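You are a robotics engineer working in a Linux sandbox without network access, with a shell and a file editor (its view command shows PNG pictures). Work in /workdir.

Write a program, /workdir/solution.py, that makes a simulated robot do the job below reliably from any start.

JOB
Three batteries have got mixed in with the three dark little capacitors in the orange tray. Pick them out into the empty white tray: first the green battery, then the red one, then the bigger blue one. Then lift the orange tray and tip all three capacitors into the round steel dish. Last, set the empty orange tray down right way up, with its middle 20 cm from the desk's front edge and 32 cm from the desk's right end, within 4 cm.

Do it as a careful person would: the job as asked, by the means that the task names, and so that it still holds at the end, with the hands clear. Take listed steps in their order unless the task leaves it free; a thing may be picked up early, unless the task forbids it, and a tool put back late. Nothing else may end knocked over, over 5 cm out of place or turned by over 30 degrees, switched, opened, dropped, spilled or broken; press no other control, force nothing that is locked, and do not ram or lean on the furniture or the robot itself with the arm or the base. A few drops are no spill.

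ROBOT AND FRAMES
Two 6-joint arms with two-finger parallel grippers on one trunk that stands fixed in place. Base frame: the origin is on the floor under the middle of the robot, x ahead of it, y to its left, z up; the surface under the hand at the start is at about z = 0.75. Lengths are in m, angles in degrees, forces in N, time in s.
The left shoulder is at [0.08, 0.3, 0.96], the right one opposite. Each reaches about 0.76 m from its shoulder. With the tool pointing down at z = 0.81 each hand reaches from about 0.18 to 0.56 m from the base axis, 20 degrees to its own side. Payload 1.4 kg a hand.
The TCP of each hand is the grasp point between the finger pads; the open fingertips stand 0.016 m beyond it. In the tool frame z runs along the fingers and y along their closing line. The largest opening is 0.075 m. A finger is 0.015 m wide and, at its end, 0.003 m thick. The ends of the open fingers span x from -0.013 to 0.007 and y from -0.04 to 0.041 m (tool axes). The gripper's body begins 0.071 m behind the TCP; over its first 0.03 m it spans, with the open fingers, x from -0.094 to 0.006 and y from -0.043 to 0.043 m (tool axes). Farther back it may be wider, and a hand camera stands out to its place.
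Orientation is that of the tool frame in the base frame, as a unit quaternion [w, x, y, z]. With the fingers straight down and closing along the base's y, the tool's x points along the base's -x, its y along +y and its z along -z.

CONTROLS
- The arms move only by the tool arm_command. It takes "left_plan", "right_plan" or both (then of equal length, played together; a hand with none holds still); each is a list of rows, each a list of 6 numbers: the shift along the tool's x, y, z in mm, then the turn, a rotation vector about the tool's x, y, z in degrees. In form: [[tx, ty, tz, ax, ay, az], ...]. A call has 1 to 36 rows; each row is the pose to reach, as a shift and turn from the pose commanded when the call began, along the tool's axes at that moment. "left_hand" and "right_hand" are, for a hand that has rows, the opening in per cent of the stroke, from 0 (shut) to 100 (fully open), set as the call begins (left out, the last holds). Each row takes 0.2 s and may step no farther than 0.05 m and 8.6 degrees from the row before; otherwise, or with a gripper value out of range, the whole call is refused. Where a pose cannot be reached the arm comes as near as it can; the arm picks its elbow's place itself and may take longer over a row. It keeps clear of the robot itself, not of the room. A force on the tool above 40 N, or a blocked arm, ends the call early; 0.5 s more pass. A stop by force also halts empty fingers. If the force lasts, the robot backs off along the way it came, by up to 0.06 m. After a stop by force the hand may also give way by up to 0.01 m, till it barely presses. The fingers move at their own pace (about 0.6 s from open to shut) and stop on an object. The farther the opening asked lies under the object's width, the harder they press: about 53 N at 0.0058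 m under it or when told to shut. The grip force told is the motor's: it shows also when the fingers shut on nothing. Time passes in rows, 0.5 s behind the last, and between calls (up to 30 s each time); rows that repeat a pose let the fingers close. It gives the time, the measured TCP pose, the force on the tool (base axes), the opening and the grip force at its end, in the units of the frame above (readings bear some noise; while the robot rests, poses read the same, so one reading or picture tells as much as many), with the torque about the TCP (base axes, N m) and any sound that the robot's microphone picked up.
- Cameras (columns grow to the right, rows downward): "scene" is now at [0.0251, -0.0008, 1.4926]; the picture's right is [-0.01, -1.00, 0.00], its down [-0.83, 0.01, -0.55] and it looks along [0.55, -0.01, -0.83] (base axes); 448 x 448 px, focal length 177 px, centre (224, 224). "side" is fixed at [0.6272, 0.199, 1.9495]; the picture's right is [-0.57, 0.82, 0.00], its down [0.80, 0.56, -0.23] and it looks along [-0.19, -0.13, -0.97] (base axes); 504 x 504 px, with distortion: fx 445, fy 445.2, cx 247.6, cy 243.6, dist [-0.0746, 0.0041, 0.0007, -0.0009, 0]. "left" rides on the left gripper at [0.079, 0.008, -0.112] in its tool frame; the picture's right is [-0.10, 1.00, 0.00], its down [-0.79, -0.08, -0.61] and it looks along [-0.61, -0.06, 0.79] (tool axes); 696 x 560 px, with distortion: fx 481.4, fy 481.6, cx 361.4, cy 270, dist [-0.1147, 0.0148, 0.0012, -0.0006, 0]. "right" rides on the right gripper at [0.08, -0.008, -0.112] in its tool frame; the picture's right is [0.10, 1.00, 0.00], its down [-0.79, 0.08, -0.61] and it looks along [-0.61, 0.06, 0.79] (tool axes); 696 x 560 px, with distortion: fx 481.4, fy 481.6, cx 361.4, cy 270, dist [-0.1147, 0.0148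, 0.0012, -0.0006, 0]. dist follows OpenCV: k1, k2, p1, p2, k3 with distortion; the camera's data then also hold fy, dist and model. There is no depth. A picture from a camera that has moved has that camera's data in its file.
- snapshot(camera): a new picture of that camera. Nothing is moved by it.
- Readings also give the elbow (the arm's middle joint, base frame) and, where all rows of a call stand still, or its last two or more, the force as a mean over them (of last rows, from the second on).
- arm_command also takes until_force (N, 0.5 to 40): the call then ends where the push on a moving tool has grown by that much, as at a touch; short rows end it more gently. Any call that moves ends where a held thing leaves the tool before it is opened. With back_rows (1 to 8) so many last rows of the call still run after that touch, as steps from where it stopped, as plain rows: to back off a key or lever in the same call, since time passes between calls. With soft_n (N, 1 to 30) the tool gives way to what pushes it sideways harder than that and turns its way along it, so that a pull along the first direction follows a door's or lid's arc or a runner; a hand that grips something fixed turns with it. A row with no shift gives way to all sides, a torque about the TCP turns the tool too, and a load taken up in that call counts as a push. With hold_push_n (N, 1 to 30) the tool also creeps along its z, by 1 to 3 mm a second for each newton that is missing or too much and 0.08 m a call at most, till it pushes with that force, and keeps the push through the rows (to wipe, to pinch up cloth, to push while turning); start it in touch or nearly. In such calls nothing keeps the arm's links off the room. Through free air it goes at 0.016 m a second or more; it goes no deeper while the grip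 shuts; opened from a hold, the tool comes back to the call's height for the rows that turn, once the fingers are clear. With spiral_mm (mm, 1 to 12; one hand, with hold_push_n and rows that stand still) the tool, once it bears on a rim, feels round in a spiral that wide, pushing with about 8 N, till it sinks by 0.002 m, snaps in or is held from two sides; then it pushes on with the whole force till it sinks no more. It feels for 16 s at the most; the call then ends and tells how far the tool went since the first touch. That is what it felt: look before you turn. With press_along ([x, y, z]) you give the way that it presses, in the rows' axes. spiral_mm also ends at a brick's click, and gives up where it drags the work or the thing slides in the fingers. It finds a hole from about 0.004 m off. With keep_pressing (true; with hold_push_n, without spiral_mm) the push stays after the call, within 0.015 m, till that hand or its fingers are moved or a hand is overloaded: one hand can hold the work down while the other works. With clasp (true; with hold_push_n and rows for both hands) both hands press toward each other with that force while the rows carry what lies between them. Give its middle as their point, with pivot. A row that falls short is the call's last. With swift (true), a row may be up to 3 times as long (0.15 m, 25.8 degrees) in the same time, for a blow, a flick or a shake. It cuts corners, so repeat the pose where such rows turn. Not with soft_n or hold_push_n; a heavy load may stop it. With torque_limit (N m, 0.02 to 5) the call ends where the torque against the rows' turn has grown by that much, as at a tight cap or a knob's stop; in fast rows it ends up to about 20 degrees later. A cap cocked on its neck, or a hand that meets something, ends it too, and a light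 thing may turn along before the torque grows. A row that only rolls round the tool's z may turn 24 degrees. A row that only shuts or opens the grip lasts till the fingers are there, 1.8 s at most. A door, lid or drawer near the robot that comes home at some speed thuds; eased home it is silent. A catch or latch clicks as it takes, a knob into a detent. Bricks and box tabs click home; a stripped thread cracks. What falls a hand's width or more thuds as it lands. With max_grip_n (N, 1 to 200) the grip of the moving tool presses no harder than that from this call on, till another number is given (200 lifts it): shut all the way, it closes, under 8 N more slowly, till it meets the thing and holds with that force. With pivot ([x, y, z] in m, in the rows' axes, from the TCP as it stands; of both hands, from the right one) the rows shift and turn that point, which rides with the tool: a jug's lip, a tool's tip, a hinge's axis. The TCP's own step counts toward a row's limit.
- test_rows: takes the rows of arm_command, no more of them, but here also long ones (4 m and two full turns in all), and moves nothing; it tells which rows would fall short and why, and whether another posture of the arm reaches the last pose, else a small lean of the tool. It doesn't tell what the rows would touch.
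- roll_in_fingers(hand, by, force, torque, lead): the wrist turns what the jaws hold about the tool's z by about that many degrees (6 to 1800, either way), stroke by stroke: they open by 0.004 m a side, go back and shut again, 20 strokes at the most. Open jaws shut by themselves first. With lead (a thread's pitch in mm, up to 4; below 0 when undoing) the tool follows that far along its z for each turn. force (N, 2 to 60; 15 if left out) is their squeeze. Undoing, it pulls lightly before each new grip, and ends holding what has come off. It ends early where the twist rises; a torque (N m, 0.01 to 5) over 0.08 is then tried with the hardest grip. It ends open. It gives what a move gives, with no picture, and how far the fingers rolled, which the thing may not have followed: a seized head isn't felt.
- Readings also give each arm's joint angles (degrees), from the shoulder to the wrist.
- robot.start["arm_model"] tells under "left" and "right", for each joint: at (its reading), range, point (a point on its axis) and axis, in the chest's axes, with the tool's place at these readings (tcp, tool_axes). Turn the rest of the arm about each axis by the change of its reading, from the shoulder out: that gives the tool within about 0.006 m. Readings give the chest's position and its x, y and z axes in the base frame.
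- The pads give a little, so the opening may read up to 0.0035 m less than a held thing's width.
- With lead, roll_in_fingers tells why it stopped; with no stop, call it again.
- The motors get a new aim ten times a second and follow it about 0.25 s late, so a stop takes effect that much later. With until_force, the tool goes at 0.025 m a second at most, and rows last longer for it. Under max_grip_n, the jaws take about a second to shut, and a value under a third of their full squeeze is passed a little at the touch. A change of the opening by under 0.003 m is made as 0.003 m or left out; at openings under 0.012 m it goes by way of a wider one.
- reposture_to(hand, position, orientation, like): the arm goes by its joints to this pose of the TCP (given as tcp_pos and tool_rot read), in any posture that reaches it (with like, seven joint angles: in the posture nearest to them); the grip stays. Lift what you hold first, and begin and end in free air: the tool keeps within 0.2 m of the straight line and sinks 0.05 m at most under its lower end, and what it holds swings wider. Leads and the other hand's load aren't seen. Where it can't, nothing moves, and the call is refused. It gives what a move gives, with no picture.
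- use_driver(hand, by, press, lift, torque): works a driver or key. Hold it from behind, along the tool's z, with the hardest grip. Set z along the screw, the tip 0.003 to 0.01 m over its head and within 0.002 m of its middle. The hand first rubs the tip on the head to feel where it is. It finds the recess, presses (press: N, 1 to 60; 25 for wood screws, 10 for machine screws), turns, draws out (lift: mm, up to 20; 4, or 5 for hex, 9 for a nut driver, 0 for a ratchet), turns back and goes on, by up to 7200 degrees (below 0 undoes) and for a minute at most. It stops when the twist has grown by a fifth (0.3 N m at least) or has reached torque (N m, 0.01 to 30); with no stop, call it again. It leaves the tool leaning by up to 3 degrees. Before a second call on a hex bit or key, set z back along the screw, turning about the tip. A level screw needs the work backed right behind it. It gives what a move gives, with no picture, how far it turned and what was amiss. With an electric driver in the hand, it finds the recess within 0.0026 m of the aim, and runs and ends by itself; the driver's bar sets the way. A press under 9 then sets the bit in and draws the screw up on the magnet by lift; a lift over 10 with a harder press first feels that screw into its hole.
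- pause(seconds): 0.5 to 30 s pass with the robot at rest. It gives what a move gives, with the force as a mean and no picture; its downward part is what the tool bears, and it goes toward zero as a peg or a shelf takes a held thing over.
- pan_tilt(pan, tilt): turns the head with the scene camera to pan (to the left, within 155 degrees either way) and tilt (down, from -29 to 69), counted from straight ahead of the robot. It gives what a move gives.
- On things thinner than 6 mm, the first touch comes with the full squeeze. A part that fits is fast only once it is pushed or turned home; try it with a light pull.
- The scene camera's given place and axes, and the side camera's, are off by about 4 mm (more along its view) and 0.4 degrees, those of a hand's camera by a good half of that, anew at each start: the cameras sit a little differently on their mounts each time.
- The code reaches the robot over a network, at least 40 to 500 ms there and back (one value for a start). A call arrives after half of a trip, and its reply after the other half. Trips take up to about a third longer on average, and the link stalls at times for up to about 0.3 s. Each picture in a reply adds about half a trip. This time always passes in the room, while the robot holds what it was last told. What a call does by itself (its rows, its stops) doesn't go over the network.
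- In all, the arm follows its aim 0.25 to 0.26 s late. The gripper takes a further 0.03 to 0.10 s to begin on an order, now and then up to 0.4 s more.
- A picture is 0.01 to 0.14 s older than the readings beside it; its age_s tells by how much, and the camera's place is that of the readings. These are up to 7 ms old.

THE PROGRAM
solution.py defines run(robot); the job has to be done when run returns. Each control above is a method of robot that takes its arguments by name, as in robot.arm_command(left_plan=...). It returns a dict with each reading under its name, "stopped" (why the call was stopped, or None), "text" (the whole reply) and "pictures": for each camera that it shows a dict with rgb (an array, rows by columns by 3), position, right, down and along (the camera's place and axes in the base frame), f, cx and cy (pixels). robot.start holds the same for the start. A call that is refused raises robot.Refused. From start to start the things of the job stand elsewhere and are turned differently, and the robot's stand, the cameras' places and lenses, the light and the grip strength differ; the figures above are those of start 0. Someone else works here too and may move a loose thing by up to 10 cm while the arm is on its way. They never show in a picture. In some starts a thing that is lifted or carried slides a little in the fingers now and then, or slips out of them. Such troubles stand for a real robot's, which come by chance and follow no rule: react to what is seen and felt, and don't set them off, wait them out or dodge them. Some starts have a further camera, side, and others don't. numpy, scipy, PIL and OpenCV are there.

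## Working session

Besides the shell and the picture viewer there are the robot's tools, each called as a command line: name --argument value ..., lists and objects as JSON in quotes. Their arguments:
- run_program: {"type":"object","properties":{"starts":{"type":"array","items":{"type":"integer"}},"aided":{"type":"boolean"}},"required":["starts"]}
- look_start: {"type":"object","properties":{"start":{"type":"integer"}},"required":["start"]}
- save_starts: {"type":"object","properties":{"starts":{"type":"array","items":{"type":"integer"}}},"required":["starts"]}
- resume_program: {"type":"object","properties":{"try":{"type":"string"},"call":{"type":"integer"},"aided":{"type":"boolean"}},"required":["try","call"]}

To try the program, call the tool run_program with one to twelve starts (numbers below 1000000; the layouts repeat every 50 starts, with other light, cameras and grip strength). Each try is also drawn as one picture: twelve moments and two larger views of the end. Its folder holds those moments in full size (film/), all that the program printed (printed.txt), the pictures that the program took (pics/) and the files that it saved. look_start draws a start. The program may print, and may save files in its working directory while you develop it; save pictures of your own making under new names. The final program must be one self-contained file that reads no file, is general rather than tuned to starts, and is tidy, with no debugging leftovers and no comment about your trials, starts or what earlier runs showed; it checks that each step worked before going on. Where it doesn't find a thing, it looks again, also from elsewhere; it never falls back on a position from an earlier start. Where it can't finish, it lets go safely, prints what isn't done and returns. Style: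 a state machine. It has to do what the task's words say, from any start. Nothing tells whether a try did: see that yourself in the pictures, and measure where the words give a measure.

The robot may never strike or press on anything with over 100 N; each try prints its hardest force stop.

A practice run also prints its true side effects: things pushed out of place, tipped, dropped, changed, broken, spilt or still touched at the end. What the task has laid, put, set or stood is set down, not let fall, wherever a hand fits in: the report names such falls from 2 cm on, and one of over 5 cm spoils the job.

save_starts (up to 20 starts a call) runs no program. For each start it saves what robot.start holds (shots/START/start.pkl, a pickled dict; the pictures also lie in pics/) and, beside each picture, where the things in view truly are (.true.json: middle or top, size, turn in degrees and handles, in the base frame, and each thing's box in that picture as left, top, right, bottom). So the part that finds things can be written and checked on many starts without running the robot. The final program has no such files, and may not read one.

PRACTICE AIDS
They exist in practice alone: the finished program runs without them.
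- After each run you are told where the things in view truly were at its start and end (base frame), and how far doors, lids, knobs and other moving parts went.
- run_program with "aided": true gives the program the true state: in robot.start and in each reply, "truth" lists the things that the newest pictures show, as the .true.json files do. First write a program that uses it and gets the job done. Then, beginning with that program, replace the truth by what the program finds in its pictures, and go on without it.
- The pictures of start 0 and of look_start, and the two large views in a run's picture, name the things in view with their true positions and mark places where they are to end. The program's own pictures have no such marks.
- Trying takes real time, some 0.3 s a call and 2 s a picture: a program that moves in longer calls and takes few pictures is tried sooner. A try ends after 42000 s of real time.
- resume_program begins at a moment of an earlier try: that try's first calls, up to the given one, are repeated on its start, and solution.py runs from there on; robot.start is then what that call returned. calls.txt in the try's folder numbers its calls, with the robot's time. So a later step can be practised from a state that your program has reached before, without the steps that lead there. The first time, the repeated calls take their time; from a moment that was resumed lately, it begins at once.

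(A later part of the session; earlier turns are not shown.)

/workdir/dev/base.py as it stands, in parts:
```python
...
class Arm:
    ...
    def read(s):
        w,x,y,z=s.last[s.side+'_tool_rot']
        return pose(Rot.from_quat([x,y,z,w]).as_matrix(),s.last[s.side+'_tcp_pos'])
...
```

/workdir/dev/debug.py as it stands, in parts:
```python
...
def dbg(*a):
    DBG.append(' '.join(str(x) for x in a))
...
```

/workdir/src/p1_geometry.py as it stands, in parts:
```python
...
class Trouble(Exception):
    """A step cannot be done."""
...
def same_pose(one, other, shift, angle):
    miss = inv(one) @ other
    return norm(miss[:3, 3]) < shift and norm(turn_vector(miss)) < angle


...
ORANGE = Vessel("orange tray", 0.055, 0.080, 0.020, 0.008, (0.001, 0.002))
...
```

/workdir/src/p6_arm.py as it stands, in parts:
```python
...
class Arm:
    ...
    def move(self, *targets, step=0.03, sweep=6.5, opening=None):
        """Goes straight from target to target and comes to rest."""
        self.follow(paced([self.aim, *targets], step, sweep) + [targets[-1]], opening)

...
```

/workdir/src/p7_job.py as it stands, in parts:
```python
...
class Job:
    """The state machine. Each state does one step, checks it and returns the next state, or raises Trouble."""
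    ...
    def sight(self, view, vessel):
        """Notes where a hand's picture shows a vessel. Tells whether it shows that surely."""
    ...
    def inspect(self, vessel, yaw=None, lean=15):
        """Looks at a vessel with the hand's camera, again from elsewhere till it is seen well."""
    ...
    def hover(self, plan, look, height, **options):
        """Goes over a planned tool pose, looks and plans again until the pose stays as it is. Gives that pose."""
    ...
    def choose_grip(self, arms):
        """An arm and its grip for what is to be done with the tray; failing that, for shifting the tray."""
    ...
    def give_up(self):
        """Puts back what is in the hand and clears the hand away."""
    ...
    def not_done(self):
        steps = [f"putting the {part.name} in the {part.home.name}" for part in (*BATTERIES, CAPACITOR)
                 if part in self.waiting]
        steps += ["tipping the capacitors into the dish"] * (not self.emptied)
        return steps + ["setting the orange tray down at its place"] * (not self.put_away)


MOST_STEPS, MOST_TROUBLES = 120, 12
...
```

```bash
cd /workdir && cat src/p5_plan.py src/p6_arm.py
```

```text
# ---------------------------------------------------------------- planning with a small part

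FINGER_REACH, FINGER_THICKNESS = 0.015, 0.004  # of the piece of a finger that is low enough to meet things
RELEASE = 0.012  # the fingers open by this much to let go


def plan_pinch(part, frame, obstacles):
    """Where the fingers have most room beside a lying part: the point between them, their opening, what is spare."""
    local = apply(inv(frame), obstacles)
    choices = []
    for along in np.array((0, 0.15, -0.15, 0.3, -0.3)) * part.length:
        beside = local[abs(local[:, 0] - along) < FINGER_REACH, 1]
        gaps = np.array([np.min(side * beside[side * beside > 0], initial=1.0) for side in (1, -1)]) - part.diameter / 2
        spare = np.clip((gaps - FINGER_THICKNESS) / 2, -0.002, 0.008)
        choices.append((spare.min() - 0.15 * abs(along), along, *spare))
    _, along, left, right = max(choices)
    return (along, (left - right) / 2, 0), part.diameter + left + right, min(left, right)


def slot_choices(room, part, hold, obstacles):
    """Tool poses that lay the held part in its tray, and their costs: free room counts most, then a tidy row."""
    fingers = rectangle(FINGER_REACH, (part.diameter + RELEASE) / 2 + FINGER_THICKNESS) + (hold[0, 3], 0, 0)
    footprint = np.vstack([part.outline, fingers])
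    choices = np.array(list(itertools.product(np.arange(-3, 4) * 0.01, np.arange(-4, 5) * 0.011, range(-90, 91, 15))))
    middle = room.places[part.home][:3, 3] + (0, 0, TRAY_FLOOR)
    slots = np.array([pose(middle + (x, y, 0), turn((0, 0, yaw))) for x, y, yaw in choices])
    free = cKDTree(obstacles[:, :2]).query(balls_at(slots, footprint)[..., :2])[0].min(-1)
    in_row = (-0.01, {GREEN: 0.033, BLUE: -0.033}.get(part, 0.0))
    costs = norm(choices[:, :2] - in_row, axis=1) * 8 + abs(choices[:, 2]) / 150 - np.minimum(free, 0.008) * 250
    return slots @ hold, costs


# ---------------------------------------------------------------- planning with the tray

TRAY_BALLS = np.array([(x, y, z, 0.0) for z in (0, ORANGE.height)
                       for x in np.linspace(-1, 1, 5) * ORANGE.half_x for y in np.linspace(-1, 1, 7) * ORANGE.half_y
                       if abs(x) == ORANGE.half_x or abs(y) == ORANGE.half_y])
POUR_ANGLES = np.array((80, 90, 100, 108, 115, 120, 125))
SURE_ANGLES = 5  # so many of them have to be reached
POUR_YAWS = np.arange(0, 360, 7.5)


def wall_grips(leans, offsets):
    """Poses in the tray's frame in which the fingers pinch one of its walls, clear of the corners."""
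    grips = []
    for lean, offset, yaw, side in itertools.product(leans, offsets, (0, 90, 180, 270), (1, -1)):
        along, across = (ORANGE.half_x, ORANGE.half_y)[::1 if yaw % 180 == 0 else -1]
        if offset + 0.018 + 0.016 * np.tan(np.radians(32 - lean)) < along and -offset + 0.028 < along:
            point = heading(yaw) * offset + heading(yaw + 90) * side * (across - TRAY_WALL / 2)
            grips.append(grip_pose((*point[:2], TRAY_FLOOR), yaw, lean))
    return np.array(grips)


def tray_load(hold):
    """Balls in the tool frame that cover the held tray."""
    return np.c_[apply(inv(hold), TRAY_BALLS[:, :3]), TRAY_BALLS[:, 3]]


def ease_to_take(linkage, room, tools):
    """How comfortable it is to be at tool poses and to go straight up from them."""
    return np.minimum(ease(linkage, room, tools), linkage.margin(shifted(tools, z=0.05)) / 12)


def tipped_trays(dish, corner, slant):
    """Tray poses by angle and yaw that pour over a corner, slant degrees away from over the short wall."""
    lip = np.array((corner[0] * (ORANGE.half_x - 0.005), corner[1] * (ORANGE.half_y - 0.005), ORANGE.height))
    way = np.array((corner[0] * np.sin(np.radians(slant)), corner[1] * np.cos(np.radians(slant)), 0))
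    upright = turn((0, 0, -bearing(way)))
    aside = np.clip((upright @ lip)[1], -0.008, 0.008)
    trays = []
    for angle in POUR_ANGLES:
        rotation = turn((0, angle, 0)) @ upright
        place = (-0.008, aside, DISH.height + np.interp(angle, (80, 100), (0.025, 0.010)))
        trays.append(pose(place - rotation @ lip, rotation))
    return np.array([on_desk(*dish[:2], yaw) for yaw in POUR_YAWS])[None] @ np.array(trays)[:, None]


def easiest_tipping(linkage, room, hold, trays):
    """The easiest way through the tipped trays: the comfort and the tray's pose at each angle."""
    tools = trays @ hold
    comfort = np.minimum(ease(linkage, room, tools), room_for(room, trays, TRAY_BALLS, ignore=(DISH,)) / 0.015)
    cost = np.exp(-3 * np.clip(comfort, -3, 1.5))
    cost[SURE_ANGLES:] = np.minimum(cost[SURE_ANGLES:], 0.8) / 4
    joints = linkage.joints(tools)
    swerve = abs(wrap(POUR_YAWS[:, None] - POUR_YAWS))
    links = [cost[row][:, None] + (abs(joints[row][:, None] - joints[row - 1]).max(-1) / 50) ** 4
             + swerve * 0.003 + 1e6 * (swerve > 16) for row in range(1, len(cost))]
    columns = cheapest_chain(cost[0], links)[1]
    rows = np.arange(len(cost))
    return comfort[rows, columns], trays[rows, columns]


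def plan_pour(linkage, room, hold):
    """How well the tray can be tipped into the dish when held so, and the tool's poses for it."""
    best = (-1.0, [])
    corners = sorted(itertools.product((1, -1), (1, -1)), key=lambda corner: -corner[0] * hold[0, 3])
    for slant, corner in itertools.product((20, 70), corners):
        trays = tipped_trays(room.places[DISH][:2, 3], corner, slant)
        if linkage.margin(trays[:SURE_ANGLES] @ hold).max(1).min() < 2:
            continue
        comfort, trays = easiest_tipping(linkage, room, hold, trays)
        reached = np.cumprod(comfort > 0.15).sum()
        worth = min(comfort[:SURE_ANGLES].min(), 0.8) * (1 if slant == 20 else 0.5)
        if worth > best[0] and reached >= SURE_ANGLES:
            best = (worth, list(trays[:reached] @ hold))
        if worth > 0.5:
            break
    return best


def spot_comfort(room, spots):
    """How well the tray can stand at level poses."""
    rims = balls_at(spots, TRAY_BALLS[:len(TRAY_BALLS) // 2])
    from_edge = apply(inv(room.desk), rims)[..., 0].min(-1)
    return np.minimum(room.clearance(rims, desk=False).min(-1), from_edge) / 0.02


def plan_put_away(linkage, room, hold):
    """How well the tray, held so, can be put at its goal, and its pose there."""
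    nudges = [(0, 0)] + [heading(yaw)[:2] * reach for reach in (0.008, 0.015, 0.022) for yaw in range(0, 360, 45)]
    choices = np.array([(*nudge, yaw) for nudge in nudges for yaw in range(0, 360, 15)])
    spots = np.array([room.goal @ pose((x, y, 0), turn((0, 0, yaw))) for x, y, yaw in choices])
    comfort = np.minimum(ease_to_take(linkage, room, spots @ hold), spot_comfort(room, spots))
    worth = np.minimum(comfort, 1) - norm(choices[:, :2], axis=1) * 20 - abs(wrap(choices[:, 2], 180)) / 300
    worth[comfort < 0.2] = -1
    return worth.max(), spots[worth.argmax()]


def free_spots(linkage, room, hold):
    """Level poses at which the tray, held so, can be set down, and the comfort of each."""
    spots = np.array([room.desk @ pose((depth, along, 0)) for depth in np.arange(0.07, 0.27, 0.02)
                      for along in np.arange(0.2, 1.0, 0.02)])
    spots = spots[room.clearance(spots[:, :3, 3], desk=False) > ORANGE.half_x + 0.01]
    spots = (spots[:, None] @ np.array([pose(rotation=turn((0, 0, yaw))) for yaw in range(0, 360, 15)])).reshape(-1, 4, 4)
    spots = spots[linkage.margin(spots @ hold) > 3]
    comfort = np.minimum(ease_to_take(linkage, room, spots @ hold), spot_comfort(room, spots))
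    return spots[comfort > 0.2], comfort[comfort > 0.2]


@dataclass
class Purpose:
    """What the tray is taken for: the grips to choose from, what judges them, and the worth that is good enough."""
    grips: np.ndarray
    plan: object
    enough: float

    def best_grip(self, linkage, room, contents):
        """The worth of the first good grip on the standing tray, or else of the best, and that grip."""
        tools, around = room.places[ORANGE] @ self.grips, room.without(ORANGE)
        comforts = ease_to_take(linkage, around, tools)
        if len(contents):
            crowded = cKDTree(contents[:, :2]).query(tools[:, :2, 3] + 0.012 * tools[:, :2, 2])[0] < 0.02
            comforts[crowded] = np.minimum(comforts[crowded], 0.2)
        best = (-1.0, None)
        for grip, comfort in zip(self.grips, comforts):
            if comfort > max(best[0], 0.15):
                worth = min(comfort, self.plan(linkage, around, grip)[0])
                if worth > best[0]:
                    best = (worth, grip)
                if worth > self.enough:
                    break
        return best

    def stopover(self, giver, takers, room, hold):
        """Where an arm can set the tray down so that it can be taken again for this purpose."""
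        spots, comfort = free_spots(giver, room, hold)
        if not len(spots):
            raise Trouble("there is no room to set the tray down")
        onward = np.full(len(spots), -1.0)
        for taker, grip in itertools.product(takers, self.grips):
            tools = spots @ grip
            near = taker.margin(tools) > 3
            if near.any():
                worth = np.minimum(ease_to_take(taker, room, tools[near]), 2 * self.plan(taker, room, grip)[0] + 0.3)
                onward[near] = np.maximum(onward[near], worth)
        worth = np.minimum(np.minimum(comfort, onward), 1.8) + 0.05 * np.minimum(comfort, 2)
        return spots[(worth - 0.2 * norm(spots[:, :2, 3] - room.goal[:2, 3], axis=1)).argmax()]


POURING = Purpose(wall_grips((-30, -20, 40), (0.015, 0.0, -0.025)), plan_pour, 0.6)
PUTTING_AWAY = Purpose(wall_grips((20, 35, 0, -20), (0.0, -0.025, 0.025)), plan_put_away, 0.95)
SHIFTING = Purpose(PUTTING_AWAY.grips, lambda *_: (1.0, None), 0.95)


# ---------------------------------------------------------------- driving an arm

class Arm:
    """Moves one arm. aim is the pose last commanded; the soft joints leave the tool a little off it."""
    STROKE = 0.075

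    def __init__(self, robot, side):
        self.robot, self.side, self.reply = robot, side, robot.start
        self.linkage = Linkage(robot.start, side)
        self.aim = self.tool
        self.errors = np.zeros(3)  # the hand's tilt and height errors in the last good sighting
        self.contrast, self.mount = 0.15, np.zeros(3)
        self.calibrate(robot.start["pictures"][side])
        outward = 1 if side == "left" else -1
        self.rest = hand_pose((0.22, 0.46 * outward, 0.94), 40 * outward, 0)

    @property
    def tool(self):
        w, x, y, z = self.reply[self.side + "_tool_rot"]
        return pose(self.reply[self.side + "_tcp_pos"], Rotation.from_quat((x, y, z, w)).as_matrix())

    @property
    def opening(self):
        return self.reply[self.side + "_grip_width"]

    @property
    def lag(self):
        """How far the tool is above its aim."""
        return self.tool[2, 3] - self.aim[2, 3]

    @property
    def drift(self):
        return drift_about(self.tool[:3, 3], *self.errors)

    def calibrate(self, picture):
        """Keeps the camera's mounting error from the picture that shows the open fingertips best."""
        if self.opening > 0.07:
            contrast, mount = find_mount(View(picture, self.tool, self.opening), self.opening)
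            if contrast > self.contrast:
                self.contrast, self.mount = contrast, mount

    def look(self):
        picture = self.robot.snapshot(camera=self.side)["pictures"][self.side]
        self.calibrate(picture)
        return View(picture, self.tool, self.opening, self.mount)

    def follow(self, poses, opening=None):
        """Goes through poses, one to a row."""
        order = {}
        if opening is not None:
            order[self.side + "_hand"] = float(np.clip(100 * opening / self.STROKE, 0, 100))
        for first in range(0, len(poses), 36):
            part = poses[first:first + 36]
            steps = [inv(self.aim) @ tool for tool in part]
            order[self.side + "_plan"] = [[*map(float, 1000 * step[:3, 3]), *map(float, turn_vector(step))]
                                          for step in steps]
            self.reply = self.robot.arm_command(**order)
            self.aim = part[-1]
            dbg_move(self, len(part))  #D
            if self.reply["stopped"] or not same_pose(self.aim, self.tool, 0.05, 15):
                reason = self.reply["stopped"] or "it fell short"
                self.hold_still()
                raise Trouble(f"the {self.side} arm was stopped: {reason}")

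    def hold_still(self):
        """Makes the pose where the tool has got to its aim."""
        self.aim = self.tool

    def move(self, *targets, step=0.03, sweep=6.5, opening=None):
        """Goes straight from target to target and comes to rest."""
        self.follow(paced([self.aim, *targets], step, sweep) + [targets[-1]], opening)

    def set_fingers(self, opening):
        self.follow([self.aim] * 4, opening)

    def rise(self, height):
        self.move(self.linkage.raised(self.aim, height), step=0.015)

    def corrected(self, target, height):
        """The aim, at a height over a target, that puts the tool over it if the arm goes on trailing as it does."""
        aside = (target + self.aim - self.tool)[:2, 3]
        return pose((*aside, target[2, 3] + height), self.aim[:3, :3] @ self.tool[:3, :3].T @ target[:3, :3])

    def touch_down(self, target, tolerance=0.004, opening=None):
        """Comes straight down on a level pose, bears on it lightly and eases off. Tells how far above it is."""
        target = self.drift @ target
        self.move(shifted(target, z=max(self.aim[2, 3] - target[2, 3], 0.02)), shifted(target, z=0.015),
                  step=0.008, opening=opening)
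        for _ in range(6):
            if norm((self.tool - target)[:2, 3]) < tolerance:
                break
            self.move(self.corrected(target, 0.015))
        trailing = np.clip(self.lag, 0.005, 0.009)
        aim = self.corrected(target, -trailing)
        for depth in (0.005, 0.010, 0.015):
            self.move(shifted(aim, z=-depth), step=0.006)
            if self.lag > trailing + 0.003:
                break
        height = self.tool[2, 3] - target[2, 3]
        dbg("   miss", (self.tool - target)[:3, 3] * 1e3)  #D
        self.follow([shifted(self.aim, z=self.lag + 0.002)] * 2)
        return height

    def come_free(self):
        """Lifts the fingertips just off what they stand on, so that they do not drag it as they shut."""
        height = self.tool[2, 3] + 0.001
        while self.tool[2, 3] < height and self.lag > -0.02:
            self.follow([shifted(self.aim, z=0.002)] * 2)

    def travel(self, room, target, load=TIP_BALLS, wanted=0.045, **options):
        """Goes to a level pose clear of everything; load is balls that cover what is at the fingers."""
        rise = self.errors[2]
        route = plan_route(self.linkage, room, shifted(self.aim, z=-rise), target, np.vstack([HAND_BALLS, load]), wanted)
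        if route is None:
            raise Trouble(f"the {self.side} arm finds no clear way")
        self.move(*shifted(route, z=rise), **options)

    def park(self, room):
        if room is None:
            self.move(self.rest)
        elif not same_pose(self.aim, self.rest, 0.03, 5):
            self.travel(room, self.rest, step=0.04)

    def easiest(self, room, tools, costs):
        """The most comfortable of some tool poses, each less its cost and the turn that it takes to get there."""
        tools = np.array(tools)
        comfort = ease(self.linkage, room, tools)
        if comfort.max() < 0.1:
            raise Trouble(f"the {self.side} arm cannot get there")
        turns = np.degrees(Rotation.from_matrix(self.aim[:3, :3].T @ tools[:, :3, :3]).magnitude())
        return tools[np.where(comfort < 0.1, -np.inf, np.minimum(comfort, 1) - costs - turns / 500).argmax()]

    def look_at(self, room, place, yaw=None, lean=15, distance=1.0, opening=STROKE):
        """Takes a picture with a place of the desk just beyond the fingers."""
        yaw = bearing(place - self.linkage.foot) / 2 if yaw is None else yaw
        choices = np.array(list(itertools.product(np.arange(-90, 91, 15), range(-30, 41, 10))))
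        tools = [hand_pose(place, yaw + swerve, slope) @ pose(np.array((0.035 - slope / 3000, 0, -0.13)) * distance)
                 for swerve, slope in choices]
        costs = abs(choices[:, 0]) / 200 + abs(choices[:, 1] - lean) / 60
        self.travel(room, self.easiest(room, tools, costs), opening=opening)
        return self.look()
```

```bash
cd /workdir && cat src/p7_job.py dev/debug.py
```

```text
# ---------------------------------------------------------------- the job

class Job:
    """The state machine. Each state does one step, checks it and returns the next state, or raises Trouble."""
    HEAD_POSES = ((-20, 60), (20, 60), (0, 48), (0, 57))
    MOST_POURS = 4

    def __init__(self, robot):
        self.robot = robot
        self.left, self.right = Arm(robot, "left"), Arm(robot, "right")
        self.arm = self.left
        self.room = None
        self.specks = []                   # small things that the head camera saw on the desk
        self.lying = {}                    # where each part was last seen
        self.contents = np.empty((0, 3))   # points on what was last seen in the orange tray
        self.waiting = set(BATTERIES)      # the parts that are not known to be in their tray
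        self.part = None                   # the one of them whose turn it is
        self.load = None                   # what the hand holds,
        self.hold = None                   # the tool's pose in the frame of that,
        self.taken_at = None               # and the tool's pose when it was taken
        self.pours = 0
        self.emptied = self.desk_searched = self.put_away = False

    # ------------------------------------------------------------ looking

    def head_view(self):
        return View(self.robot.snapshot(camera="scene")["pictures"]["scene"])

    def sight(self, view, vessel):
        """Notes where a hand's picture shows a vessel. Tells whether it shows that surely."""
        arm, places = self.arm, self.room.places
        sighting = find_vessel(view, vessel, places[vessel], arm.errors)
        dbg_sight(self, vessel, sighting)  #D
        if sighting is None:
            return False
        half_turn = abs(wrap(yaw_of(sighting.level) - yaw_of(places[vessel]))) > 90
        places[vessel] = sighting.level @ pose(rotation=turn((0, 0, 180 * half_turn)))
        if sighting.doubt > 0.005:
            return False
        if sighting.score > 0.85:
            arm.errors = sighting.errors
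        if vessel is ORANGE:
            self.contents = tray_contents(view, sighting)
        return True

    def inspect(self, vessel, yaw=None, lean=15):
        """Looks at a vessel with the hand's camera, again from elsewhere till it is seen well."""
        for distance, slope in ((1.0, lean), (1.5, lean), (1.0, lean), (1.3, 15 - lean)):
            view = self.arm.look_at(self.room, self.room.places[vessel][:3, 3], yaw, slope, distance,
                                    None if self.load else Arm.STROKE)
            if self.sight(view, vessel):
                return view
        raise Trouble(f"the {vessel.name} is not found")

    def note_parts(self, view, parts=BATTERIES):
        """Notes where a hand's picture shows parts, and which of them are in their tray. Gives those it shows."""
        seen = []
        for part in parts:
            frame = None if part is self.load else find_part(view, part, self.arm.drift, self.room)
            if frame is not None:
                seen.append(part)
                self.lying[part] = frame
                at_home = self.room.holder_of(frame[:3, 3]) is part.home
                self.waiting = self.waiting - {part} if at_home else self.waiting | {part}
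        dbg_parts(self, seen)  #D
        return seen

    def views_of_specks(self):
        for place in self.specks[:6]:
            try:
                yield self.arm.look_at(self.room, place)
            except Trouble as trouble:
                print("A speck on the desk is passed over:", trouble)

    def views_of_everywhere(self):
        """Pictures of all the places where a small part may lie, the likeliest first."""
        room, arm = self.room, self.arm
        if self.part in self.lying and room.holder_of(self.lying[self.part][:3, 3]) is None:
            yield arm.look_at(room, self.lying[self.part][:3, 3])
        yield self.inspect(ORANGE)
        yield from self.views_of_specks()
        yield self.inspect(WHITE)
        for vessel, yaw in itertools.product((ORANGE, WHITE, DISH), (-70, 50)):
            yield arm.look_at(room, room.places[vessel][:3, 3], yaw, -10, 1.4)

    def obstacles(self):
        """Points that the fingers and the part whose turn it is have to keep off."""
        contents = self.contents
        if self.load is None:
            own = abs(apply(inv(self.lying[self.part]), contents))
            contents = contents[(own[:, 0] > self.part.length / 2 + 0.01) | (own[:, 1] > self.part.diameter / 2 + 0.004)]
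        others = [apply(frame, part.outline) for part, frame in self.lying.items() if part is not self.part]
        return np.vstack([self.room.walls(), contents, *others])

    # ------------------------------------------------------------ moving

    def use(self, arm):
        if arm is not self.arm:
            self.arm.park(self.room)
        self.arm = arm

    def hover(self, plan, look, height, **options):
        """Goes over a planned tool pose, looks and plans again until the pose stays as it is. Gives that pose."""
        target = plan()
        for _ in range(4):
            self.arm.travel(self.room, shifted(target, z=height), **options)
            seen = look(self.arm.look())
            before, target = target, plan()
            if seen and same_pose(before, target, 0.016, 20):
                return target
        raise Trouble("the place for the hand does not stay put")

    def let_go(self, target):
        """Sets the load down with the tool at a pose below it, opens and rises."""
        self.arm.touch_down(target)
        self.load = None
        self.arm.set_fingers(self.arm.opening + RELEASE)
        self.arm.rise(0.05)

    def holds(self, thing):
        return 0.0006 < self.arm.opening < 0.005 if thing is ORANGE else thing.fits(self.arm.opening)

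    def check_held_tray(self):
        """Measures how the tray sits in the fingers now."""
        hold = find_held_tray(self.arm.look(), self.hold)
        if hold is None:
            raise Trouble("the orange tray is not seen in the hand")
        self.hold = hold

    @property
    def purpose(self):
        return PUTTING_AWAY if self.emptied else POURING

    # ------------------------------------------------------------ states

    def survey(self):
        """With the arms out of the way, the head finds the desk, the trays and the dish."""
        dbg("SURVEY")  #D
        for arm in (self.left, self.right):
            arm.park(self.room)
        for head_pose in (None, *self.HEAD_POSES):
            if head_pose:
                self.robot.pan_tilt(pan=head_pose[0], tilt=head_pose[1])
            view = self.head_view()
            if self.room is None and (desk := find_desk(view)) is not None:
                self.room = Room(view, desk)
            if self.room and self.room.update(view):
                break
        if self.room is None or len(self.room.places) < 3:
            self.room = self.room if self.taken_at is not None else None
            raise Trouble("the desk, the trays and the dish are not all found")
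        self.specks = self.room.specks(view)
        dbg("room", self.room.goal[:2, 3] * 1e3, [p[:2, 3] * 1e3 for p in self.room.places.values()], "specks", np.array(self.specks) * 1e3)  #D
        return self.choose_step

    def choose_step(self):
        self.part = next((part for part in (*BATTERIES, CAPACITOR) if part in self.waiting), None)
        if self.part:
            return self.locate_part
        if self.pours and not self.desk_searched:
            return self.search_desk
        return self.check_goal if self.put_away and self.emptied else self.take_tray

    def locate_part(self):
        part, room = self.part, self.room
        dbg("LOCATE", part.name)  #D
        on_the_right = part is CAPACITOR and self.lying[part][1, 3] + room.places[ORANGE][1, 3] < 0
        self.use(self.right if on_the_right else self.left)
        for view in self.views_of_everywhere():
            if part in self.note_parts(view, {*BATTERIES, part}):
                return self.pick_part if part in self.waiting else self.choose_step
        raise Trouble(f"the {part.name} is not found")

    def pick_part(self):
        arm, room, part = self.arm, self.room, self.part
        dbg("PICK", part.name)  #D

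        def pinch():
            return plan_pinch(part, self.lying[part], self.obstacles())

        def plan():
            choices, point = np.array(list(itertools.product((0, 180), range(0, 41, 5)))), pinch()[0]
            tools = [self.lying[part] @ grip_pose(point, yaw, lean) for yaw, lean in choices]
            return arm.easiest(room, tools, abs(choices[:, 1] - 20) / 60)

        def look(view):
            self.sight(view, room.holder_of(self.lying[part][:3, 3]) or ORANGE)
            if part not in self.note_parts(view, {*BATTERIES, part}):
                raise Trouble(f"the {part.name} is no longer there")
            return True

        grip = self.hover(plan, look, 0.03, wanted=0.02, opening=0.04)
        _, opening, spare = pinch()
        dbg("   pinch", np.array(pinch()[0]) * 1e3, round(opening * 1e3, 1), round(spare * 1e3, 1))  #D
        if arm.touch_down(grip, np.clip(spare / 2, 0.0008, 0.004), opening) < 0.005:
            arm.come_free()
        arm.set_fingers(0)
        if not self.holds(part):
            raise Trouble(f"the fingers missed the {part.name}")
        frame = self.lying.pop(part)
        frame = frame @ pose(rotation=turn((0, 0, 180 * (frame[:3, 1] @ grip[:3, 1] < 0))))
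        self.load, self.hold, self.taken_at = part, inv(frame) @ grip, grip
        self.hold[1, 3] = 0.0
        arm.rise(0.048)
        if not shows_in_hand(arm.look(), part, self.hold):
            self.let_go(grip)
            raise Trouble(f"the {part.name} is not seen in the hand")
        return self.place_part

    def place_part(self):
        arm, room, part = self.arm, self.room, self.part
        dbg("PLACE", part.name)  #D

        def plan():
            return arm.easiest(room, *slot_choices(room, part, self.hold, self.obstacles()))

        def look(view):
            seen = self.sight(view, part.home)
            self.note_parts(view if seen else self.inspect(part.home))
            return seen

        self.let_go(self.hover(plan, look, 0.042, wanted=0.022))
        if part is CAPACITOR:
            self.waiting.remove(part)
            self.emptied = self.desk_searched = False
        elif part not in self.note_parts(arm.look()):
            self.note_parts(self.inspect(WHITE))
        return self.choose_step

    def choose_grip(self, arms):
        """An arm and its grip for what is to be done with the tray; failing that, for shifting the tray."""
        for purpose in (self.purpose, SHIFTING):
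            best = (0.0, None, None)
            for arm in arms:
                worth, grip = purpose.best_grip(arm.linkage, self.room, self.contents)
                dbg("   grip", arm.side, round(worth, 2), grip is not None and (grip[:3, 3] * 1e3, grip[:3, 2] * 10))  #D
                if worth > best[0]:
                    best = (worth, arm, grip)
                if worth > 0.3:
                    break
            if best[1]:
                return best[1:]
        raise Trouble("no hand can take the orange tray")

    def take_tray(self):
        room = self.room
        dbg("TAKE TRAY")  #D
        self.use(self.choose_grip((self.right, self.left) if self.emptied else (self.left, self.right))[0])
        arm = self.arm
        if not self.emptied:
            self.inspect(DISH)
        self.inspect(ORANGE)
        grip = self.choose_grip([arm])[1]

        def look(view):
            return self.sight(view, ORANGE) or not self.inspect(ORANGE)

        target = self.hover(lambda: room.places[ORANGE] @ grip, look, 0.035, opening=0.026)
        if arm.touch_down(target) > 0.008:
            raise Trouble("the fingers do not get over the wall of the orange tray")
        arm.come_free()
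        arm.set_fingers(0)
        if not self.holds(ORANGE):
            raise Trouble("the fingers missed the wall of the orange tray")
        self.load, self.hold, self.taken_at, self.put_away = ORANGE, grip, target, False
        del room.places[ORANGE]
        arm.rise(0.05)
        self.check_held_tray()
        return self.set_tray_down if self.emptied else self.pour

    def pour(self):
        arm, room = self.arm, self.room
        dbg("POUR")  #D
        room.update(self.head_view(), (DISH,))
        worth, tools = plan_pour(arm.linkage, room, self.hold)
        dbg("   pour", round(worth, 2), len(tools))  #D
        if not tools:
            return self.set_tray_down
        arm.travel(room, tools[0], tray_load(self.hold), step=0.015, sweep=4)
        if room.dish_has_moved(self.head_view()):
            arm.travel(room, arm.linkage.raised(self.taken_at, 0.1), tray_load(self.hold), step=0.015, sweep=4)
            return self.pour
        self.pours += 1
        self.desk_searched = False
        arm.move(*tools[1:], step=0.01, sweep=2)
        arm.move(*[tools[-3], tools[-1]] * 2)
        dbg_pour(self)  #D
        arm.move(*[arm.linkage.raised(tool, 0.015) for tool in tools[::-1]])
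        self.emptied = True
        return self.set_tray_down

    def set_tray_down(self):
        """Sets the tray down at its goal if it is empty and the hand gets there, or else on the way."""
        arm, room = self.arm, self.room
        dbg("SET DOWN")  #D
        worth, spot = plan_put_away(arm.linkage, room, self.hold)
        at_goal = self.emptied and worth > -0.5
        if not at_goal:
            spot = self.purpose.stopover(arm.linkage, (self.left.linkage, self.right.linkage), room, self.hold)
        dbg("   spot", at_goal, spot[:2, 3] * 1e3, round(yaw_of(spot)))  #D
        arm.travel(room, shifted(spot @ self.hold, z=0.035), tray_load(self.hold), step=0.02, sweep=6)
        self.check_held_tray()
        self.let_go(spot @ self.hold)
        room.places[ORANGE], self.put_away = spot, at_goal
        return self.check_tray

    def check_tray(self):
        """Looks down into the tray for capacitors."""
        dbg("CHECK TRAY")  #D
        self.inspect(ORANGE, bearing(self.arm.aim[:3, 1]) - 90, -20)
        area = len(np.unique((self.contents[:, :2] * 1000).round(), axis=0))
        dbg("   contents", area)  #D
        if area > 15 and self.pours < self.MOST_POURS:
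            self.emptied = False
        return self.choose_step

    def search_desk(self):
        """Looks for capacitors that have missed the dish."""
        self.survey()
        for view in self.views_of_specks():
            if CAPACITOR in self.note_parts(view, (*BATTERIES, CAPACITOR)):
                break
        self.desk_searched = True
        return self.choose_step

    def check_goal(self):
        self.survey()
        miss = (self.room.from_head[ORANGE] - self.room.goal)[:2, 3]
        print("off goal", miss * 1e3)  #D
        self.put_away = norm(miss) < 0.032
        return None if self.put_away else self.choose_step

    def recover(self):
        """Goes on with what is still in the hand, or else clears the hand and looks round afresh."""
        dbg("RECOVER")  #D
        if self.load and self.holds(self.load):
            return self.set_tray_down if self.load is ORANGE else self.place_part
        self.load = None
        self.arm.set_fingers(self.arm.opening + RELEASE)
        self.arm.rise(0.05)
        return self.survey

    def give_up(self):
        """Puts back what is in the hand and clears the hand away."""
        if self.load and self.holds(self.load):
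            load = tray_load(self.hold) if self.load is ORANGE else TIP_BALLS
            self.arm.travel(self.room, shifted(self.taken_at, z=0.035), load)
            self.let_go(self.taken_at)
        else:
            self.recover()
        self.arm.park(self.room)

    def not_done(self):
        steps = [f"putting the {part.name} in the {part.home.name}" for part in (*BATTERIES, CAPACITOR)
                 if part in self.waiting]
        steps += ["tipping the capacitors into the dish"] * (not self.emptied)
        return steps + ["setting the orange tray down at its place"] * (not self.put_away)


MOST_STEPS, MOST_TROUBLES = 120, 12


def run(robot):
    job = Job(robot)
    state, troubles = job.survey, 0
    for step in itertools.count():
        if step == MOST_STEPS or troubles == MOST_TROUBLES:
            state = job.give_up
        try:
            state = state()
        except (Trouble, robot.Refused) as trouble:
            print("Trouble:", trouble)
            dbg("TROUBLE", trouble)  #D
            state, troubles = None if state == job.give_up else job.recover, troubles + 1
        if state is None:
            break
    print("Not done: " + "; ".join(job.not_done()) if job.not_done() else "The job is done.")


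import pickle, time
np.set_printoptions(precision=1, suppress=True, linewidth=200)
DBG = []
CALLS = []
def dbg(*a):
    DBG.append(' '.join(str(x) for x in a))
def dbg_move(arm, n):
    r, t = arm.reply, arm.tool
    dbg(f"  #{len(CALLS)} {arm.side[0]} n{n} t{r['clock']} aim{arm.aim[:3,3]*1e3} lag{(t[:3,3]-arm.aim[:3,3])*1e3} {turn_vector(t[:3,:3]@arm.aim[:3,:3].T)} w{arm.opening*1e3:.1f} F{np.array(r[arm.side+'_wrist_force'])} m{arm.linkage.margin(arm.aim):.0f}", r['stopped'] or '')
class Recorder:
    def __init__(s, robot):
        s.r = robot; s.start = robot.start; s.Refused = robot.Refused; s.truth = robot.start.get('truth')
    def __getattr__(s, name):
        def call(**kw):
            reply = getattr(s.r, name)(**kw)
            CALLS.append((name, kw, reply))
            if reply.get('truth'): s.truth = reply['truth']
            if name == 'snapshot': dbg(f"  #{len(CALLS)} snap", kw['camera'])
            return reply
        return call
def dbg_truth(robot, *names):
    for t in robot.truth or []:
        if t['name'] in names: dbg('    TRUE', t['name'], np.array(t['centre'])*1e3, t['yaw'], t['tilt'])
def dbg_sight(job, vessel, g):
    name={ORANGE:'capacitor tray',WHITE:'battery tray',DISH:'steel parts dish'}[vessel]
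    t=[(np.array(t['centre'])*1e3,t['yaw'],t['tilt']) for t in job.robot.truth or [] if t['name']==name]
    dbg("   sight", vessel.name, g and f"{g.level[:2,3]*1e3} yaw {yaw_of(g.level):.1f} s{g.score:.2f} d{g.doubt*1e3:.1f} e{g.errors*(1,1,1e3)}", 'TRUE', *(t[0] if t else ()))
def dbg_parts(job, seen):
    t=[f"{np.array(t['centre'])*1e3}{t['yaw']:.0f}" for t in job.robot.truth or [] if t['name'] in ('small battery','aa battery')]
    dbg("   parts", *[f"{p.name[0]}{job.lying[p][:2,3]*1e3}{yaw_of(job.lying[p]):.0f}" for p in seen], 'TRUE', *t)
def dbg_pour(job):
    if job.robot.truth:
        job.robot.snapshot(camera='scene'); dbg_truth(job.robot, 'capacitor tray', 'capacitor')
def dbg_save(robot):
    open('dbg.txt', 'w').write('\n'.join(DBG) + '\n')
    pickle.dump((robot.start, CALLS), open('log.pkl', 'wb'))
_run = run
def run(robot):
    robot = Recorder(robot)
    try:
        (globals().get('experiment') or _run)(robot)
    finally:
        dbg_save(robot)
```

```bash
cd /workdir && python3 - <<'EOF'
import re
p='src/p6_arm.py'; s=open(p).read()
old=s[s.index('            if self.reply["stopped"] or not same_pose'):s.index('    def move(self')]
new='''            if self.reply["stopped"]:
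                self.aim = self.tool
                raise Trouble(f"the {self.side} arm was stopped: {self.reply['stopped']}")
            if not same_pose(self.aim, self.tool, 0.05, 15):
                raise Trouble(f"the {self.side} arm fell short")

'''
s=s.replace(old,new); open(p,'w').write(s)

p='src/p7_job.py'; s=open(p).read()
old=s[s.index('        grip = self.choose_grip([arm])[1]\n'):s.index('        target = self.hover(lambda: room.places[ORANGE] @ grip')]
new='''        grip, place = self.choose_grip([arm])[1], room.places[ORANGE]

        def look(view):
            seen = self.sight(view, ORANGE)
            if not seen:
                self.inspect(ORANGE)
            if not same_pose(place, room.places[ORANGE], 0.015, 10):
                raise Trouble("the orange tray has been moved")
            return seen

'''
s=s.replace(old,new)
s=s.replace('''        if area > 15 and self.pours < self.MOST_POURS:
            self.emptied = False
        return self.choose_step
''','''        self.leftovers = area > 15
        if self.leftovers and self.pours < self.MOST_POURS:
            self.emptied = False
        return self.choose_step
''')
s=s.replace('''        self.emptied = self.desk_searched = self.put_away = False
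''','''        self.emptied = self.leftovers = self.desk_searched = self.put_away = False
''')
s=s.replace('''* (not self.emptied)
''','''* (self.leftovers or not self.emptied)
''')
old=s[s.index('MOST_STEPS, MOST_TROUBLES = 120, 12'):]
new='''MOST_STEPS, MOST_TROUBLES = 120, 12


def run(robot):
    job = Job(robot)
    failures = (Trouble, robot.Refused, ValueError, cv2.error)
    state, troubles = job.survey, 0
    for _ in range(MOST_STEPS):
        try:
            state = state()
        except failures as trouble:
            print("Trouble:", trouble)
            dbg("TROUBLE", repr(trouble), "" if isinstance(trouble, Trouble) else __import__("traceback").format_exc())  #D
            state, troubles = job.recover, troubles + 1
        if state is None or troubles == MOST_TROUBLES:
            break
    if state is not None:
        try:
            job.give_up()
        except failures as trouble:
            print("Trouble while giving up:", trouble)
    print("Not done: " + "; ".join(job.not_done()) if job.not_done() else "The job is done.")
'''
s=s.replace(old,new)
open(p,'w').write(s)
EOF
./build.sh debug; cat dev/check.py; cat dev/rp.py
```

```text
1567 solution.py
from rp import *
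for run in runs(*sys.argv[1:]):
    st,calls=load(run)
    if not st.get('truth'): continue
    last={};t0=np.array([t for t in st['truth'] if t['name']=='capacitor tray'][0]['centre'][:2])
    for n,kw,r in calls:
        for t in r.get('truth') or []:
            if 'centre' in t: last[(t['name'],max(t['size']) if t['name']=='capacitor' else 0)]=np.array(t['centre'])
    d=last[('steel parts dish',0)]
    caps=[(round(norm((c-d)[:2])*1e3),round((c[2]-.75)*1e3)) for (n,s),c in sorted(last.items()) if n=='capacitor']
    txt=open(f'../runs/{run}/dbg.txt').read()
    print(run,'caps',caps,'goal',(last[('capacitor tray',0)][:2]-t0-(.03,-.38))*1e3,'cont',re.findall(r'contents (\d+)',txt),'pour',re.findall(r'pour (\S+ \d)',txt),'wood',re.findall(r'wood (\S+)',txt),'specks',[len(re.findall(r'\[ ?-?\d',x)) for x in re.findall(r'specks (.*)',txt)],'hand',min(re.findall(r'in hand (\S+)',txt),default=0))
from lib import *
import builtins,os,re
builtins.dbg=lambda *a:None
_c={}
def load(run):
    if run not in _c:
        _c.clear(); _c[run]=pickle.load(open(f'/workdir/runs/{run}/log.pkl','rb'))
    return _c[run]
def views(run):
    """call number -> View"""
    st,calls=load(run);last=st;out={};mt={}
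    for c in ('left','right'):
        try: mt[c]=find_mount(View(st['pictures'][c],tool(st,c),.075),st[c+'_grip_width'])[1]
        except Exception: mt[c]=np.zeros(3)
    for i,(name,kw,r) in enumerate(calls,1):
        if name=='snapshot':
            c=kw['camera'];p=r['pictures'][c]
            out[i]=(lambda p=p,c=c,last=last:View(p) if c in('scene','side') else View(p,tool(last,c),last[c+'_grip_width'],mt[c]))
        elif 'left_tcp_pos' in r: last=r
    return out
def truth_at(run,i):
    return load(run)[1][i-1][2].get('truth')
def runs(*pre): return [r for r in sorted(os.listdir('/workdir/runs')) if r[:3] in pre and os.path.exists(f'/workdir/runs/{r}/log.pkl')]
```

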